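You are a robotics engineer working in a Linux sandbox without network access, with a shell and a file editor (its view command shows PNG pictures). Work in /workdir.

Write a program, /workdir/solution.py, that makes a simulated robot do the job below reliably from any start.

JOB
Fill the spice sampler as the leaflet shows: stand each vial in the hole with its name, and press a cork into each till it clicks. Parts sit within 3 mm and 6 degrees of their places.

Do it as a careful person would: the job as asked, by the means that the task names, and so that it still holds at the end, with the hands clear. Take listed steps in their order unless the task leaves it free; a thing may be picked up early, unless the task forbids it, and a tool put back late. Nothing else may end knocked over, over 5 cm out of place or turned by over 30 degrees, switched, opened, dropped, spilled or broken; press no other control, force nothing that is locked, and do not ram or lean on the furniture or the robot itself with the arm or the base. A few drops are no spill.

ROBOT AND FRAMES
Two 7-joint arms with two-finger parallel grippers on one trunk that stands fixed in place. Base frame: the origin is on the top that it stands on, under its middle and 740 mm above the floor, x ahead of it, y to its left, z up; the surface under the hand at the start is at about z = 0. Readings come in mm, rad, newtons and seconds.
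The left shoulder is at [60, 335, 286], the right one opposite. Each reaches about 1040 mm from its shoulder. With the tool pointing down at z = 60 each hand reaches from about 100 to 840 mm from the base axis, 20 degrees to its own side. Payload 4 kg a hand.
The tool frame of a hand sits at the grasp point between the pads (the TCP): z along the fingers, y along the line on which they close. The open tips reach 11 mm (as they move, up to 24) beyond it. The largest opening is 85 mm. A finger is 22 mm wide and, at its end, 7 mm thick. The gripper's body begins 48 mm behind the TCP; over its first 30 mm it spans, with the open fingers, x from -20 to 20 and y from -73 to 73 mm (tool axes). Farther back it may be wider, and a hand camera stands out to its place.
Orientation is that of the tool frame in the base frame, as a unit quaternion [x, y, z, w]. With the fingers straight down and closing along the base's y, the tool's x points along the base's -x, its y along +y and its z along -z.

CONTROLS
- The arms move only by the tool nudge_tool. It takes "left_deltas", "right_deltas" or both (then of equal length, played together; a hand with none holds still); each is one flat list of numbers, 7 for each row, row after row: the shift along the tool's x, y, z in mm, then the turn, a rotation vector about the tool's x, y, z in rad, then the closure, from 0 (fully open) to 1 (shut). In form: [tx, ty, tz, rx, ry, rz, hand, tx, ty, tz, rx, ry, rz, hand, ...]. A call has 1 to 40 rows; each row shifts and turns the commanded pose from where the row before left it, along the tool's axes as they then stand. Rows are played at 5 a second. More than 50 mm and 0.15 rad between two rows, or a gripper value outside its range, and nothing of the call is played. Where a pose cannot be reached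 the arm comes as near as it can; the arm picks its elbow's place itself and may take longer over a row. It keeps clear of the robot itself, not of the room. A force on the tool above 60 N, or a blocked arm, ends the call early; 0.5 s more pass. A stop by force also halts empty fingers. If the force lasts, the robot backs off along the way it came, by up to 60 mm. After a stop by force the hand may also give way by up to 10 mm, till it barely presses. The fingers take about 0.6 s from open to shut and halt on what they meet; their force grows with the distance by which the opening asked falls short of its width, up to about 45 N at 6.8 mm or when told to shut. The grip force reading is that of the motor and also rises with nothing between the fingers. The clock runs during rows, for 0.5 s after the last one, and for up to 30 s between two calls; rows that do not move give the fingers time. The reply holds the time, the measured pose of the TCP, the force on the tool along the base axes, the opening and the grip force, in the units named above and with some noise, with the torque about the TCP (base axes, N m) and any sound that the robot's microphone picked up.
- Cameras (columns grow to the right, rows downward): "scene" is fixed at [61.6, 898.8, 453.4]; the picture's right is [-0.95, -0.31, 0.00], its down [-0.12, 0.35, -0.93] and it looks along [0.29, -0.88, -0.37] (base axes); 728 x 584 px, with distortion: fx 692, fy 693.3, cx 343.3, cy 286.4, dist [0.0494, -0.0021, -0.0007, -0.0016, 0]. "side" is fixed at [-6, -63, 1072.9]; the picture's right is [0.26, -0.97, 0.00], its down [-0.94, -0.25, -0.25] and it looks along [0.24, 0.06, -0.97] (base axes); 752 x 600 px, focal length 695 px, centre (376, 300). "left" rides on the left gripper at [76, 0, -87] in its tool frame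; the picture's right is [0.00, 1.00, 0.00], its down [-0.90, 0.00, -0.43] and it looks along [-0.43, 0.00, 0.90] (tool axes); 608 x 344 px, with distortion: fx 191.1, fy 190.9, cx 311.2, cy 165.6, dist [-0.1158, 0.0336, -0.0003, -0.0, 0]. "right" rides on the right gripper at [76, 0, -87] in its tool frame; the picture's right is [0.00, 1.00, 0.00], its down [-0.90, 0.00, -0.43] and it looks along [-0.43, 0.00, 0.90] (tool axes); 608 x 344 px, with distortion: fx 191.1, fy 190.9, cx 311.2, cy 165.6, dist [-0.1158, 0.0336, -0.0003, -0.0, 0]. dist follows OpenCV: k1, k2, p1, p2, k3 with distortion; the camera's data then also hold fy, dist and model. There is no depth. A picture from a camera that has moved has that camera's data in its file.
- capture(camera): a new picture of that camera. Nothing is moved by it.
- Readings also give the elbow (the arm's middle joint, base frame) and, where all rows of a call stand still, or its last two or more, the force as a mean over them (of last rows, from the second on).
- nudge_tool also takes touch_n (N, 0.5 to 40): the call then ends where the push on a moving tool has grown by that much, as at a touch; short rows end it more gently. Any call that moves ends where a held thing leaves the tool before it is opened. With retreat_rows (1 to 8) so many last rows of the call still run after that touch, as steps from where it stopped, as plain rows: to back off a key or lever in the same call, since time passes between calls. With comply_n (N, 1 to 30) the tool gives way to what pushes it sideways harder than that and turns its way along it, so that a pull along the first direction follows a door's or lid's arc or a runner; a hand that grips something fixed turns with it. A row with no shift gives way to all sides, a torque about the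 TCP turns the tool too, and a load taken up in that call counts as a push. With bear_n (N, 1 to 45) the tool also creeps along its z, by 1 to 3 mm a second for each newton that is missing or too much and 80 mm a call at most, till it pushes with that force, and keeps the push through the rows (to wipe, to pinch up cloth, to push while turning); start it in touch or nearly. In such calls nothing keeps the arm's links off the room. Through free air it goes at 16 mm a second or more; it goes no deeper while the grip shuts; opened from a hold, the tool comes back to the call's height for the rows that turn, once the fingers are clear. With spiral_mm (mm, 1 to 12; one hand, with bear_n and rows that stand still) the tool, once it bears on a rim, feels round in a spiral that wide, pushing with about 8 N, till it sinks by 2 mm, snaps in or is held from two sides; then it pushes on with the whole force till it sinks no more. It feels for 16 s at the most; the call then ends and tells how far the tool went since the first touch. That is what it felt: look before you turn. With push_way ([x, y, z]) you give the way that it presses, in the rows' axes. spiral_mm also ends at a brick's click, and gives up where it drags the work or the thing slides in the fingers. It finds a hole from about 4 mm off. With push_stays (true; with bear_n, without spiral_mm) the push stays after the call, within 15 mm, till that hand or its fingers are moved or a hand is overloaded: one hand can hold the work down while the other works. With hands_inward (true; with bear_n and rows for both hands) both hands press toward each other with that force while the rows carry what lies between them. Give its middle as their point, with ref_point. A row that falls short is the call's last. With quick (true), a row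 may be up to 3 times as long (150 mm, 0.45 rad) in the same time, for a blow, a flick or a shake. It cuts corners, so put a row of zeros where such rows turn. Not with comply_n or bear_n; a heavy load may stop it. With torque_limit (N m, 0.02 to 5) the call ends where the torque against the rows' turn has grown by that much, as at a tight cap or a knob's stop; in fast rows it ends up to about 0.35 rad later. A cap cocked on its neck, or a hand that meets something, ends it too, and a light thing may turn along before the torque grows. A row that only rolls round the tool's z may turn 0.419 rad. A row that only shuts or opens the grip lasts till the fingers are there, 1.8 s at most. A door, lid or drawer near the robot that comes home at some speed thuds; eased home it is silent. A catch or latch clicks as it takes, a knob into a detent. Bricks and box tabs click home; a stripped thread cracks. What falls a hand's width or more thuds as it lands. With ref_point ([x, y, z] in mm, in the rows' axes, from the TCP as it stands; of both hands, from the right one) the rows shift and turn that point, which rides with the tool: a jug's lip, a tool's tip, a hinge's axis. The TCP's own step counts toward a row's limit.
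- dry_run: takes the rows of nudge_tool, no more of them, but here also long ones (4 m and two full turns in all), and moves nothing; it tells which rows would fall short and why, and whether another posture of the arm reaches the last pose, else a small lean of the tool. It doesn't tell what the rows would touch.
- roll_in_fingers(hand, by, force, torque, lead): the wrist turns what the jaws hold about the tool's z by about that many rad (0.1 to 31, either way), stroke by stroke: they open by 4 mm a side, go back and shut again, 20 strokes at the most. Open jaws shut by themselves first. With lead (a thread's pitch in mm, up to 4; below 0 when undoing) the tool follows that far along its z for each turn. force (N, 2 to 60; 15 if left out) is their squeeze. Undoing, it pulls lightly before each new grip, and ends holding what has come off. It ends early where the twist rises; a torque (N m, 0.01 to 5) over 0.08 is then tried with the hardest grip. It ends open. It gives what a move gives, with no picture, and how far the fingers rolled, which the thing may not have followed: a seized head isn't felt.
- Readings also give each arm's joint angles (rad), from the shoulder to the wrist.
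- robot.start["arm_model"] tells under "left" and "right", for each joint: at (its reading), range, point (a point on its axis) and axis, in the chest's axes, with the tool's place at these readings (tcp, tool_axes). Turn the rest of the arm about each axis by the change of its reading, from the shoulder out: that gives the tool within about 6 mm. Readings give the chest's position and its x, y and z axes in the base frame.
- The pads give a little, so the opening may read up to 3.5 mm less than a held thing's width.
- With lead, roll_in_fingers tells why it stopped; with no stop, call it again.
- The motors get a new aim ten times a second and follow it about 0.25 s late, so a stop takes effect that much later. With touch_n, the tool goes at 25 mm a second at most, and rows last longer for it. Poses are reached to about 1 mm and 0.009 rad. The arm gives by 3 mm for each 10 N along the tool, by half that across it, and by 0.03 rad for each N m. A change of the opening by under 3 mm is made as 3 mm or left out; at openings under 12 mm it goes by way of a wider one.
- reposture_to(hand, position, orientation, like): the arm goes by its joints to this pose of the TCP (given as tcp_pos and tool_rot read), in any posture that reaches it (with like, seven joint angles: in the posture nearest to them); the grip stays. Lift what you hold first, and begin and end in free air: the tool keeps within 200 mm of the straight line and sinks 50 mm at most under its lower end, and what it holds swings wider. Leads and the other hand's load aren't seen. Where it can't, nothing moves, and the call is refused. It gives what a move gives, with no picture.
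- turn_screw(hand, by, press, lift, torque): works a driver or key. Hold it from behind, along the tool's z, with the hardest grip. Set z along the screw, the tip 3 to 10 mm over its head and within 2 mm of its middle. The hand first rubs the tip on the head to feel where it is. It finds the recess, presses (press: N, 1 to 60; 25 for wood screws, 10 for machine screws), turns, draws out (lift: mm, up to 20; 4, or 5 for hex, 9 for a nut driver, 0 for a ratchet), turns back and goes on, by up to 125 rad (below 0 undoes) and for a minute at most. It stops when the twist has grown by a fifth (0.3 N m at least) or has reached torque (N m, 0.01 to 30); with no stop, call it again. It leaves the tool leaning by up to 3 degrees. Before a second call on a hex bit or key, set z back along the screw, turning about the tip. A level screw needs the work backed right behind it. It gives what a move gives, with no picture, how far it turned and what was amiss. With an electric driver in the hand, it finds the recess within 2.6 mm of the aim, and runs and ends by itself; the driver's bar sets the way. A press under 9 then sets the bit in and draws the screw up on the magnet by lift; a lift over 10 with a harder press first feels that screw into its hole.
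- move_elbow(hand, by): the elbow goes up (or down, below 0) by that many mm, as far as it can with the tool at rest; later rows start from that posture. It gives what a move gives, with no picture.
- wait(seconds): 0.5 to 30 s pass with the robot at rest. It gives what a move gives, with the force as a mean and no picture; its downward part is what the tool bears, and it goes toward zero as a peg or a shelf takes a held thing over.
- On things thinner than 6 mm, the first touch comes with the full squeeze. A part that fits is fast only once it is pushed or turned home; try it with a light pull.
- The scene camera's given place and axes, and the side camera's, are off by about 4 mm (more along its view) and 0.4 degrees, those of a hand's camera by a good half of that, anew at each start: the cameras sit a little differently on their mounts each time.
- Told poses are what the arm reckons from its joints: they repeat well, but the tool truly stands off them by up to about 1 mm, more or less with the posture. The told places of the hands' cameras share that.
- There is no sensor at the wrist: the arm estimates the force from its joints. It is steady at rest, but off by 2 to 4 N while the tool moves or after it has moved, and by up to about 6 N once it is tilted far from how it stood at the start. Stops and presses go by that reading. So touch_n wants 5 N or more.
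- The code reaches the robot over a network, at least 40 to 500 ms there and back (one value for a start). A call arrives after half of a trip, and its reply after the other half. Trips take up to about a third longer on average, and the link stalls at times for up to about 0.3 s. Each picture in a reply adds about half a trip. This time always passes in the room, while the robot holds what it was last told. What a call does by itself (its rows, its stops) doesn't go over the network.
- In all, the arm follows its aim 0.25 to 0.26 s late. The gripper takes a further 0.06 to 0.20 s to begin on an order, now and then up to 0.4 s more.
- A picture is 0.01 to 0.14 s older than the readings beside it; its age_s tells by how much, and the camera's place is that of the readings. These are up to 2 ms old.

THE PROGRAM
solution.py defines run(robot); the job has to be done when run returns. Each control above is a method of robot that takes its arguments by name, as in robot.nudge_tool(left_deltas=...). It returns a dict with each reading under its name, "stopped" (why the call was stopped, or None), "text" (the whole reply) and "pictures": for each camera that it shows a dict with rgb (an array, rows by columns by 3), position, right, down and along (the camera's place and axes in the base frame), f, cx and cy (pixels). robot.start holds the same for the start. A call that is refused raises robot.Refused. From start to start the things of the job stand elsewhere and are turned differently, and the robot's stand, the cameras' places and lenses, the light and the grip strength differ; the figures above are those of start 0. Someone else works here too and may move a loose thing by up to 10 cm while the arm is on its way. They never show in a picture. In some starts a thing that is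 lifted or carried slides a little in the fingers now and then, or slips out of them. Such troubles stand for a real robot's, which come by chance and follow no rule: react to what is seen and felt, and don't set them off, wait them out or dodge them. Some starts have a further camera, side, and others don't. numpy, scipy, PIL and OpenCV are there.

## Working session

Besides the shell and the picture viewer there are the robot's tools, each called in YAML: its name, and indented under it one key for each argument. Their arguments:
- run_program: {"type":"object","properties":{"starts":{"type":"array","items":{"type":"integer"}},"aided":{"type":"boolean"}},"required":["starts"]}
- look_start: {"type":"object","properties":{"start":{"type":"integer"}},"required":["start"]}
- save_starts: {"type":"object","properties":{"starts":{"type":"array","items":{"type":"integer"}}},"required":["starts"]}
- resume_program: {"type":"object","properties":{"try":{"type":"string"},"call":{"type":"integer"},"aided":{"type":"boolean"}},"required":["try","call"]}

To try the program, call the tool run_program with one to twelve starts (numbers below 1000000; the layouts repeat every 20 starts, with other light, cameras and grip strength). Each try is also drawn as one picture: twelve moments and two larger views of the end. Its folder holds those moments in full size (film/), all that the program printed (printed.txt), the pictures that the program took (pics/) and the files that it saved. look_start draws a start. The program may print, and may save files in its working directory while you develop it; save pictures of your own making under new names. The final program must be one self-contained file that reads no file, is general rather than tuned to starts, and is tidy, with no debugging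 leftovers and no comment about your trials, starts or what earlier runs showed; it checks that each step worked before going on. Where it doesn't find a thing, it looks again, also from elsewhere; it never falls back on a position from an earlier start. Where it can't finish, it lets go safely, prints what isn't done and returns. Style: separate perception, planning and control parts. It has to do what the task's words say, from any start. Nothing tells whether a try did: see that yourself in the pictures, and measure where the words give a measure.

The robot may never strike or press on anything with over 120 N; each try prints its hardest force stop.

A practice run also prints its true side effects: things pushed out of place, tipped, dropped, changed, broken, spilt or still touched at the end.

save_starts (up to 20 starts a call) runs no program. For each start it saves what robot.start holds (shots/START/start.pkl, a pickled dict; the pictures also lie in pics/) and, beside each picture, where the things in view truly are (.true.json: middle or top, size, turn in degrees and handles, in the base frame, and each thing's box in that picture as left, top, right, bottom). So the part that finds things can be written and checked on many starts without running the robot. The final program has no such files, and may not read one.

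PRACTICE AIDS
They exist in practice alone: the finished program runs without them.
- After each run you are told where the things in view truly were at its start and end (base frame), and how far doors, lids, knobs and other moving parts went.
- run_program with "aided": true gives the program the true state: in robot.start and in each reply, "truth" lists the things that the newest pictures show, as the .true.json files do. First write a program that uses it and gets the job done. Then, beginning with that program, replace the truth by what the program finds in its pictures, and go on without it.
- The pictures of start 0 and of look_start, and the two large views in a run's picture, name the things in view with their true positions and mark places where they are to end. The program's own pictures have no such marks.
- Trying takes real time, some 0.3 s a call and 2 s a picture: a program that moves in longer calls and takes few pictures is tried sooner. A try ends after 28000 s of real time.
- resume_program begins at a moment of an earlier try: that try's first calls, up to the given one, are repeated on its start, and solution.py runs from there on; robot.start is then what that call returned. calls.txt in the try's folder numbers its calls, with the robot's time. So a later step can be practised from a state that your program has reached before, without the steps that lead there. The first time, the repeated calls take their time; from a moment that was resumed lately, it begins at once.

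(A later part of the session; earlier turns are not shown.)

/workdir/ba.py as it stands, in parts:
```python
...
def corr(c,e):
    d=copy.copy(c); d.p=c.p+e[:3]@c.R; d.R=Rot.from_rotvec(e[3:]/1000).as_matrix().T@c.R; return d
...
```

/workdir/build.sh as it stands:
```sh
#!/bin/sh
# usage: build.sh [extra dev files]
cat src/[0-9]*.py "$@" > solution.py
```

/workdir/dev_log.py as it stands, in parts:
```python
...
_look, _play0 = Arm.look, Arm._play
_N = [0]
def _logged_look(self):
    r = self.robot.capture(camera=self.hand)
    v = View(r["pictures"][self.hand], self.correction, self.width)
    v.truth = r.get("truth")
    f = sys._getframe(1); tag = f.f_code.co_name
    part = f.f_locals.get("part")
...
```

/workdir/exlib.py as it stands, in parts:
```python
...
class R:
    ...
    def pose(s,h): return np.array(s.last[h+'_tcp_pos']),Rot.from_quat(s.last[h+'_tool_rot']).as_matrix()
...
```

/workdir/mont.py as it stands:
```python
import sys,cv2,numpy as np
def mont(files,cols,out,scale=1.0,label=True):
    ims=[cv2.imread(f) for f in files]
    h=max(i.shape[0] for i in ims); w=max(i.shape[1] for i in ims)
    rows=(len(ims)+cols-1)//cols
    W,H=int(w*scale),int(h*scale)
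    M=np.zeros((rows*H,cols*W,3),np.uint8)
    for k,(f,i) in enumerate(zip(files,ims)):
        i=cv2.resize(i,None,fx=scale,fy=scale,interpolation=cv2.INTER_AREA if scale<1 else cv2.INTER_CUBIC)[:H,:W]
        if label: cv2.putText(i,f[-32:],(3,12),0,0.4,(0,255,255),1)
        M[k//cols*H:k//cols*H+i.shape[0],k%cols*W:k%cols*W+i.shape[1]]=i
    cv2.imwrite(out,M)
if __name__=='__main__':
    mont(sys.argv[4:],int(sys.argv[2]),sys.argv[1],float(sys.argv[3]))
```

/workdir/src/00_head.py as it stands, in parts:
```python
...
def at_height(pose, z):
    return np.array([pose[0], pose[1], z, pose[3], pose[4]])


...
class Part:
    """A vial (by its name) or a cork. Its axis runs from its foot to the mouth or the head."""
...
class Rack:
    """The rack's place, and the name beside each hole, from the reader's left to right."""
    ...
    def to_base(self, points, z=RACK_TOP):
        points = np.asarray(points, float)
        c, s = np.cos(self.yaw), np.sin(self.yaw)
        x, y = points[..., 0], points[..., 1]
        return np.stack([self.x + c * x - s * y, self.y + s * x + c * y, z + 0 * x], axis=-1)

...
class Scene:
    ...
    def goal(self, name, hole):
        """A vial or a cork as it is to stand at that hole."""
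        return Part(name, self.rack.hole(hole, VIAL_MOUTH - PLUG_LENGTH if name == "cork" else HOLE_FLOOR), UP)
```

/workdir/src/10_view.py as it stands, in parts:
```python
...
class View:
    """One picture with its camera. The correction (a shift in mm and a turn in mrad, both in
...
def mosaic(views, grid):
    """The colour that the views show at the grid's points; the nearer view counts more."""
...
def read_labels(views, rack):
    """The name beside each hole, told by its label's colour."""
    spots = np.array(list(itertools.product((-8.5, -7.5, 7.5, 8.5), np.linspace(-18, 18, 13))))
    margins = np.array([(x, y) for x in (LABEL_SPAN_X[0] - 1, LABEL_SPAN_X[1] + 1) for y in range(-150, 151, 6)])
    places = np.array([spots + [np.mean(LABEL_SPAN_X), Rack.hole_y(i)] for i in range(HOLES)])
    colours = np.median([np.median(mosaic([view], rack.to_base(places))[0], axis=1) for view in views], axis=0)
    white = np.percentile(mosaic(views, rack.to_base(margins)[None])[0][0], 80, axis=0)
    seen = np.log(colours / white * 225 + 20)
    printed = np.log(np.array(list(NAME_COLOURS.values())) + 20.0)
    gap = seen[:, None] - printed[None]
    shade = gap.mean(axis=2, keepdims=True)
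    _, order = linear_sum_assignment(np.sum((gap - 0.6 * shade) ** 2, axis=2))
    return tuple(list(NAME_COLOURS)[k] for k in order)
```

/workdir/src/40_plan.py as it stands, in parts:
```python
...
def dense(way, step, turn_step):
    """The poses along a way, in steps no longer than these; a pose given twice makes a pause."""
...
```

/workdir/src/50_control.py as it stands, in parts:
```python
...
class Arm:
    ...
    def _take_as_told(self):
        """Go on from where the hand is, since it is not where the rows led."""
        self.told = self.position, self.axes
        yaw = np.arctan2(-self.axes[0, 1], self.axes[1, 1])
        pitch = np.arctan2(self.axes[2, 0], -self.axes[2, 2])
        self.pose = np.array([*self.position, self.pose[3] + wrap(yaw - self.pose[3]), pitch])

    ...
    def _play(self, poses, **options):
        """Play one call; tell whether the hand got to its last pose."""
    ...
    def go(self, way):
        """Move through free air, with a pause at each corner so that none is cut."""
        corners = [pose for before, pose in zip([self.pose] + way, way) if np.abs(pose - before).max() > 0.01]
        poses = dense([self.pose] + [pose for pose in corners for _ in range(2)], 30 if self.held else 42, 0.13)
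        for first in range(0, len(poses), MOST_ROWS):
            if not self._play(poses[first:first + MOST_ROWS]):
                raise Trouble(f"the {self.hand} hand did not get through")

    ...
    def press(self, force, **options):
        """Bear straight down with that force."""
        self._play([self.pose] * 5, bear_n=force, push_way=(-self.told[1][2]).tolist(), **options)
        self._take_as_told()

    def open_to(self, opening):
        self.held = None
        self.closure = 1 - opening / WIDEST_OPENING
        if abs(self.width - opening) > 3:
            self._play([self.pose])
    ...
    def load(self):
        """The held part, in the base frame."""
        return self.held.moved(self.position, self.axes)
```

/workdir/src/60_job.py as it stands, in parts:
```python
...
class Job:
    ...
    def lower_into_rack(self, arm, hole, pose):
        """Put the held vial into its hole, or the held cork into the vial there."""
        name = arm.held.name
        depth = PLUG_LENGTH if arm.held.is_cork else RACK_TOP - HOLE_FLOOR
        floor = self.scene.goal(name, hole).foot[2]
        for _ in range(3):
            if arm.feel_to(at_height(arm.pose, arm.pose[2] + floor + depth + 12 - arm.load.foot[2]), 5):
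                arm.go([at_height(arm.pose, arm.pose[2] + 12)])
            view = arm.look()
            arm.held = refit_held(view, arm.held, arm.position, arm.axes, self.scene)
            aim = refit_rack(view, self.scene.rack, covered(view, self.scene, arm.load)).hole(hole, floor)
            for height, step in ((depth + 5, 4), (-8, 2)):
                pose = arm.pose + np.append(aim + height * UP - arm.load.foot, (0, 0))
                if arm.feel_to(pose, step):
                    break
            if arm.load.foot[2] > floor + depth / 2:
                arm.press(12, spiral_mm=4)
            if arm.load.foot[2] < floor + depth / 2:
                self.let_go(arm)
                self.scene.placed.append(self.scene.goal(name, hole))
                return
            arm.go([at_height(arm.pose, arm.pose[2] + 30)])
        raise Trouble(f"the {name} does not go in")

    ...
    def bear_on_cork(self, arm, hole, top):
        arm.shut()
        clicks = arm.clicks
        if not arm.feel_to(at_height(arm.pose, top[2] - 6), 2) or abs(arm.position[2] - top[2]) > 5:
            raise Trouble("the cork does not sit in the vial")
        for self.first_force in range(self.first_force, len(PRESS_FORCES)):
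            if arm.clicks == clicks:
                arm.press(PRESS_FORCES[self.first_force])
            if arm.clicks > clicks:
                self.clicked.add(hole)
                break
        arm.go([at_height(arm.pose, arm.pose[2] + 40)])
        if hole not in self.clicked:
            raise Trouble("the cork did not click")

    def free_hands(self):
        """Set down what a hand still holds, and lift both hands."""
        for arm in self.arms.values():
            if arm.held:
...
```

```bash
cd /workdir; cat > lg.sh <<'E'
grep -E "^(RACK|ROOM|CORR|PICK|HELD|JUNK|Looking|Not fin|The sam|Trace)|heard|press<|reach|blocked|left the|Error" $1/printed.txt | sed -E 's/np.float64\(([-0-9]*\.[0-9]{0,2})[0-9e-]*\)/\1/g; s/ q \[.*//' | cut -c1-${2:-170}
E
sh lg.sh runs/007_start0 | head -70; sh lg.sh runs/007_start8 | grep -v PICK; ls runs/007_start0
```

```text
RACK Rack(x=334.08, y=60.02, yaw=0.00, names=('cacao', 'cardamom', 'cinnamon', 'hibiscus', 'fennel', 'chilli', 'pea flower')) 
ROOM Room(right_wall=-484.97, back_wall=739.08, left_edge=730.02, leaflet=Leaflet(x=538.73, y=68.26, yaw=0.06), boxes=(((637.0, -405.0, 0), (727.0, -315.0, 145)), ((632.0
CORR [array([ 1. ,  1.4, -8.6, -2.4,  0.6,  0.8]), array([ 2.1, -0.4, -1.5, -9.2,  2. , -0. ])]
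PICK fennel [419. 153.   0.] [0.0, 0.0, 1.0] left grip [135.   0.] release [135.   0.] to [334.1  12.    8. ]
HELD fennel true-believed [0.1 0.3 0.2] tilt 0
PICK cardamom [242. 404.   0.] [0.0, 0.0, 1.0] left grip [165. -15.] release [165. -15.] to [334. 156.   8.]
HELD cardamom true-believed [-0.6  0.1  0.3] tilt 0
PICK cacao [515. 432.   0.] [0.0, 0.0, 1.0] left grip [135.   0.] release [120.   0.] to [334. 204.   8.]
HELD cacao true-believed [ 0.2  0.1 -0. ] tilt 0
PICK hibiscus [432.  74.   0.] [0.0, 0.0, 1.0] left grip [120.   0.] release [120.   0.] to [334.1  60.    8. ]
HELD hibiscus true-believed [0.1 0.4 0.1] tilt 0
PICK cinnamon [265. 106.   0.] [0.0, 0.0, 1.0] left grip [90.  0.] release [90.  0.] to [334.1 108.    8. ]
HELD cinnamon true-believed [ 0.9 -1.4  0.1] tilt 0
PICK chilli [471. 340.   0.] [0.0, 0.0, 1.0] left grip [135.   0.] release [120.   0.] to [334.1 -36.    8. ]
HELD chilli true-believed [ 0.8 -0.1  0.3] tilt 0
PICK pea flower [394. 221.   0.] [0.0, 0.0, 1.0] left grip [180.   0.] release [120.   0.] to [334.2 -84.    8. ]
HELD pea flower true-believed [ 0.1  0.7 -0. ] tilt 1
PICK cork [393. -31.   0.] [0.0, 0.0, 1.0] left grip [165.   0.] release [135.   0.] to [334. 204.  83.]
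HELD cork true-believed [0.6 0.3 0.1] tilt 0
  t=304 n47 l press<bear_on_cork [334.2 203.9 133.7] w0.0 F[-3.7, 3.8, 24.1]  
  t=306 n47 l press<bear_on_cork [334.  204.1 133.5] w0.0 F[-4.3, 5.0, 35.1]  
  t=308 n47 l press<bear_on_cork [333.7 204.3 132.8] w0.0 F[-5.6, 6.1, 43.4]  heard: snap
PICK cork [ 214. -205.    0.] [0.0, 0.0, 1.0] left grip [120.   0.] release [120.   0.] to [334. 156.  83.]
HELD cork true-believed [0.7 0.4 0.3] tilt 0
  t=345 n51 l press<bear_on_cork [335.3 154.3 132.6] w0.0 F[-6.3, 5.5, 45.7]  heard: snap
PICK cork [ 432. -248.    0.] [0.0, 0.0, 1.0] right grip [-135.    0.] release [-135.    0.] to [334.1 108.   83. ]
HELD cork true-believed [0.3 0.1 0.8] tilt 0
  t=375 n55 r feel_to<lower_into_rack [335.3 108.4 116.2] w31.4 F[0.7, 1.3, -2.3] load [335.2 108.1  85.9] heard: snap|stopped in row 12 (right hand): the force on the to
  t=386 n55 r press<bear_on_cork [333.9 109.6 132.5] w0.0 F[-7.7, -10.1, 44.3]  
Looking again: the right hand did not get through
  t=422 n64 l press<bear_on_cork [336.9 105.8 132.7] w0.0 F[-5.1, 5.8, 45.3]  
Looking again: the cork did not click
  t=464 n73 l press<bear_on_cork [336.1 106.7 132.8] w0.0 F[-10.0, 4.9, 46.3]  
Looking again: the cork did not click
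  t=501 n81 l press<bear_on_cork [335.9 107.4 132.9] w0.0 F[-7.5, 3.9, 46.7]  
Looking again: the cork did not click
  t=541 n90 l press<bear_on_cork [335.7 108.7 132.8] w0.0 F[-6.1, 4.9, 46.0]  
Looking again: the cork did not click
  t=579 n97 l press<bear_on_cork [335.3 107.3 132.9] w0.0 F[-7.5, 2.9, 45.3]  
Looking again: the cork did not click
  t=618 n106 l press<bear_on_cork [335.9 108.1 132.7] w0.0 F[-7.9, 2.8, 44.9]  
Looking again: the cork did not click
  t=653 n113 l press<bear_on_cork [334.8 107.6 133. ] w0.0 F[-8.4, 3.3, 45.8]  
Looking again: the cork did not click
  t=690 n119 l press<bear_on_cork [334.  107.5 132.6] w0.0 F[-7.2, 4.7, 45.9]  
Looking again: the cork did not click
  t=730 n128 l press<bear_on_cork [335.1 108.3 132.7] w0.0 F[-7.3, 3.9, 44.3]  
Looking again: the cork did not click
  t=764 n135 l press<bear_on_cork [335.7 107.8 132.8] w0.0 F[-9.9, 3.5, 46.3]  
Looking again: the cork did not click
  t=798 n141 l press<bear_on_cork [334.8 107.3 132.6] w0.0 F[-7.0, 3.7, 44.7]  
Looking again: the cork did not click
Not finished: a step failed again and again
RACK Rack(x=235.00, y=10.01, yaw=-7.01, names=('cacao', 'cardamom', 'cinnamon', 'hibiscus', 'fennel', 'chilli', 'pea flower')) 
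ROOM Room(right_wall=-534.98, back_wall=640.00, left_edge=680.01, leaflet=Leaflet(x=447.51, y=9.68, yaw=-0.01), boxes=(((537.0, -455.0, 0), (627.0, -365.0, 145)), ((532.0
CORR [array([ 0.4,  0.3, -2.2, -3. ,  5.8,  4.2]), array([ 0.1, -1. ,  0.7, -4.3,  1. ,  1.9])]
  t=69 n18 r go<rise [138.7 273.  173.1] w0.0 F[0.4, 0.4, 1.6] load [133.4 275.8  92.8] stopped in row 4 (right hand): the held thing left the tool; the commanded pose is
Looking again: the part slipped out of the fingers
HELD fennel true-believed [-0.2 -0.2  1. ] tilt 1
HELD cardamom true-believed [0.6 0.5 0.5] tilt 1
HELD cacao true-believed [ 0.5  0.3 -0.4] tilt 1
HELD hibiscus true-believed [0.4 0.4 0.3] tilt 0
HELD cinnamon true-believed [ 0.5 -0.4  0.6] tilt 0
HELD chilli true-believed [-0.4  0.3  1.1] tilt 0
  t=267 n51 l press<lower_into_rack [233.8 -94.6  85.4] w29.9 F[2.7, -2.0, -0.4] load [236.3 -86.4   7.5] the left tool went since the first touch: [2.0, 0.3, -25.9]|stop
HELD pea flower true-believed [-0.6  0.7 -0. ] tilt 0
HELD cork true-believed [ 0.5 -0.6  0.2] tilt 0
  t=329 n59 l press<bear_on_cork [235.6 153.2 134.2] w0.0 F[-0.7, 0.9, 24.4]  
  t=331 n59 l press<bear_on_cork [235.6 152.9 134.2] w0.0 F[-1.5, 2.5, 35.7]  
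  t=332 n59 l press<bear_on_cork [235.6 153.2 133.1] w0.0 F[-2.6, 4.5, 44.5]  heard: snap
HELD cork true-believed [-0.8 -0.1  0.7] tilt 0
  t=361 n63 l press<bear_on_cork [234.7 103.8 133.2] w0.0 F[-4.7, 5.5, 46.0]  heard: snap
HELD cork true-believed [-0.4  0.   0.2] tilt 0
  t=392 n67 l press<bear_on_cork [235.   57.3 133.3] w0.0 F[-2.9, 6.4, 45.2]  heard: snap
HELD cork true-believed [-0.5 -0.2 -0.3] tilt 0
  t=425 n71 r press<bear_on_cork [235.4   9.8 132.8] w0.0 F[-3.9, -8.9, 45.0]  heard: snap
HELD cork true-believed [-0.7 -0.4  0.1] tilt 0
  t=462 n75 l press<bear_on_cork [234.6 -40.5 133.4] w0.0 F[-2.0, 7.2, 46.0]  heard: snap
Looking again: the left hand did not get through
HELD cork true-believed [-0.1  0.2  0.6] tilt 1
  t=524 n88 r press<bear_on_cork [235.  -84.6 133.1] w0.0 F[-3.1, -7.6, 44.0]  heard: snap
HELD cork true-believed [-0.1 -0.5  0.5] tilt 0
  t=554 n92 r press<bear_on_cork [ 235.9 -133.1  132.8] w0.0 F[-1.4, -5.3, 44.8]  heard: snap
The sampler is filled and corked.
calls.txt
film
film.png
looks.jsonl
pics
printed.txt
solution.py
```

```bash
cd /workdir; cat > data.py <<'E'
import json,glob,cv2,numpy as np, solution as S
np.set_printoptions(precision=2,suppress=True,linewidth=190)
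def pic(f):
    d=json.load(open(f[:-4]+'.json')); d['rgb']=cv2.imread(f)[...,::-1]; return d
def P(p): return p and S.Part(p[0],np.array(p[1]),np.array(p[2]))
class Run:
    def __init__(s,d):
        s.d=d; s.L=[json.loads(l) for l in open(d+'/looks.jsonl')]
        s.F=[f for f in sorted(glob.glob(d+'/pics/*.png'),key=lambda f:int(f.split('/')[-1].split('_')[0])) if not f.split('/')[-1].startswith('000')]
        s.corr={h:np.array([l['corr'] for l in s.L if l['hand']==h][-1]) for h in S.HANDS}
        r=s.L[-1]['rack']; s.rack=r and S.Rack(*r,tuple(S.NAME_COLOURS))
        s.ns=next((i for i,l in enumerate(s.L) if l['tag'] not in('<listcomp>','views_from')),len(s.L))
    def view(s,i,corr=True):
        l=s.L[i]; v=S.View(pic(s.F[i]),s.corr[l['hand']] if corr else np.zeros(6),l['width']); v.truth=l['truth']; v.log=l; return v
    def survey(s,corr=True): return [s.view(i,corr) for i in range(s.ns)]
def things(views):
    out=[]
    for v in views:
        for t in v.truth or []:
            if not any(t['name']==u['name'] and np.linalg.norm(np.subtract(t['centre'],u['centre']))<10 for u in out): out.append(t)
    return out
E
python3 - <<'E'
from data import *
from mont import mont
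r=Run('runs/007_start8'); print(len(r.L),len(r.F),r.ns)
mont(r.F[:r.ns],3,'v/a.png',1.0)
E
```

```text
92 92 15
```

View /workdir/v/a.png

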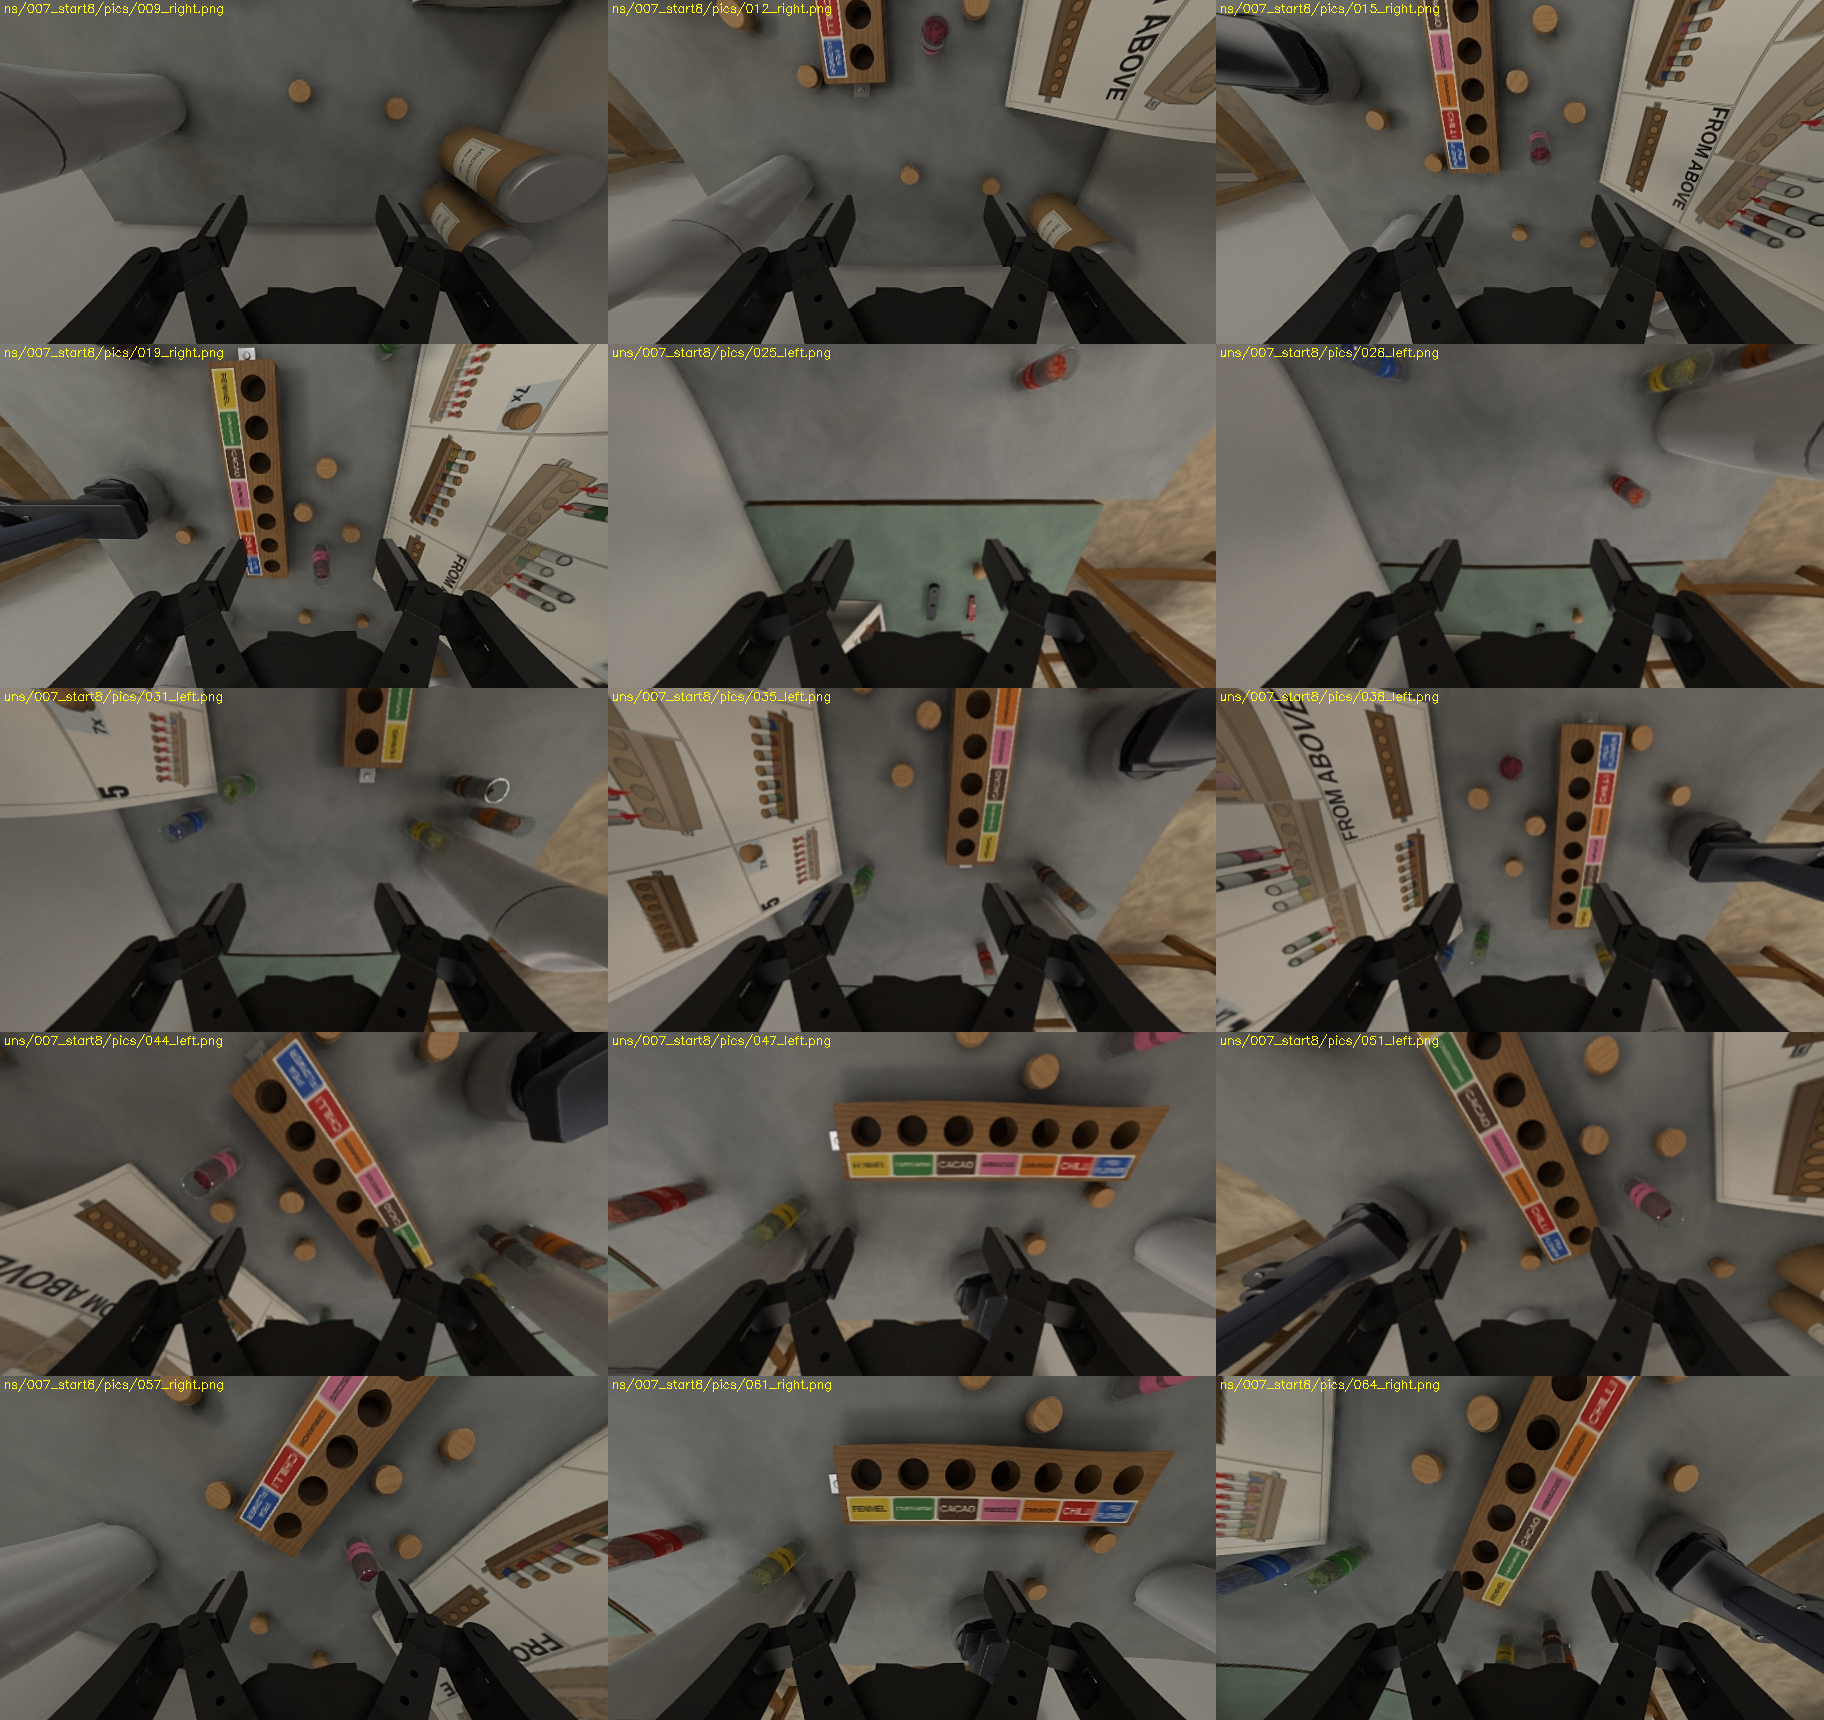

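```bash
cd /workdir; python3 - <<'E'
s=open('src/10_view.py').read()
s=s.replace('''    colours = np.median([np.median(mosaic([view], rack.to_base(places))[0], axis=1) for view in views], axis=0)
''','''    colours = np.median(mosaic(views, rack.to_base(places))[0], axis=1)
''')
open('src/10_view.py','w').write(s)
s=open('src/50_control.py').read()
s=s.replace('''        self._play([self.pose] * 5, bear_n=force, push_way=(-self.told[1][2]).tolist(), **options)
        self._take_as_told()
''','''        self._play([self.pose] * 5, bear_n=force, push_way=(-self.told[1][2]).tolist(), **options)
        self._take_as_told()

    def shift(self, dz):
        """Aim that much higher; under load the hand itself follows only in part."""
        self._play(dense([self.pose] + [at_height(self.pose, self.pose[2] + dz)] * 3, 15, 0.1))
''')
open('src/50_control.py','w').write(s)
s=open('src/60_job.py').read()
s=s.replace('''        arm.go([at_height(arm.pose, arm.pose[2] + 40)])
        if hole not in self.clicked:''','''        if hole not in self.clicked:
            arm.shift(-3)
            if arm.clicks > clicks:
                self.clicked.add(hole)
        arm.shift(45)
        if hole not in self.clicked:''')
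s=s.replace("            arm.go([at_height(arm.pose, arm.pose[2] + 30)])\n        raise","            arm.shift(30)\n        raise")
s=s.replace('''        floor = self.scene.goal(name, hole).foot[2]
''','''        floor = self.scene.goal(name, hole).foot[2]
        clicks = arm.clicks
''')
s=s.replace('''                self.scene.placed.append(self.scene.goal(name, hole))
''','''                self.scene.placed.append(self.scene.goal(name, hole))
                if name == "cork" and arm.clicks > clicks:
                    self.clicked.add(hole)
''')
open('src/60_job.py','w').write(s)
s=open('dev_log.py').read()
s=s.replace("_N = [0]\n","""_N = [0]
_print = print
def print(*a):
    with open("log.txt", "a") as o: _print(*a, file=o)
    if str(a[0]).startswith(("Looking", "Not ", "The ")): _print(*a)
""")
open('dev_log.py','w').write(s)
E
sed -i 's/printed.txt/log.txt/' lg.sh; sh build.sh dev_log.py dev_truth.py; python3 - <<'E'
from data import *
for d in('runs/007_start8','runs/007_start0'):
    r=Run(d); print(S.read_labels(r.survey(),r.rack))
E
```

```text
('fennel', 'cardamom', 'cacao', 'hibiscus', 'cinnamon', 'chilli', 'pea flower')
('fennel', 'cardamom', 'cacao', 'hibiscus', 'cinnamon', 'chilli', 'pea flower')
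```

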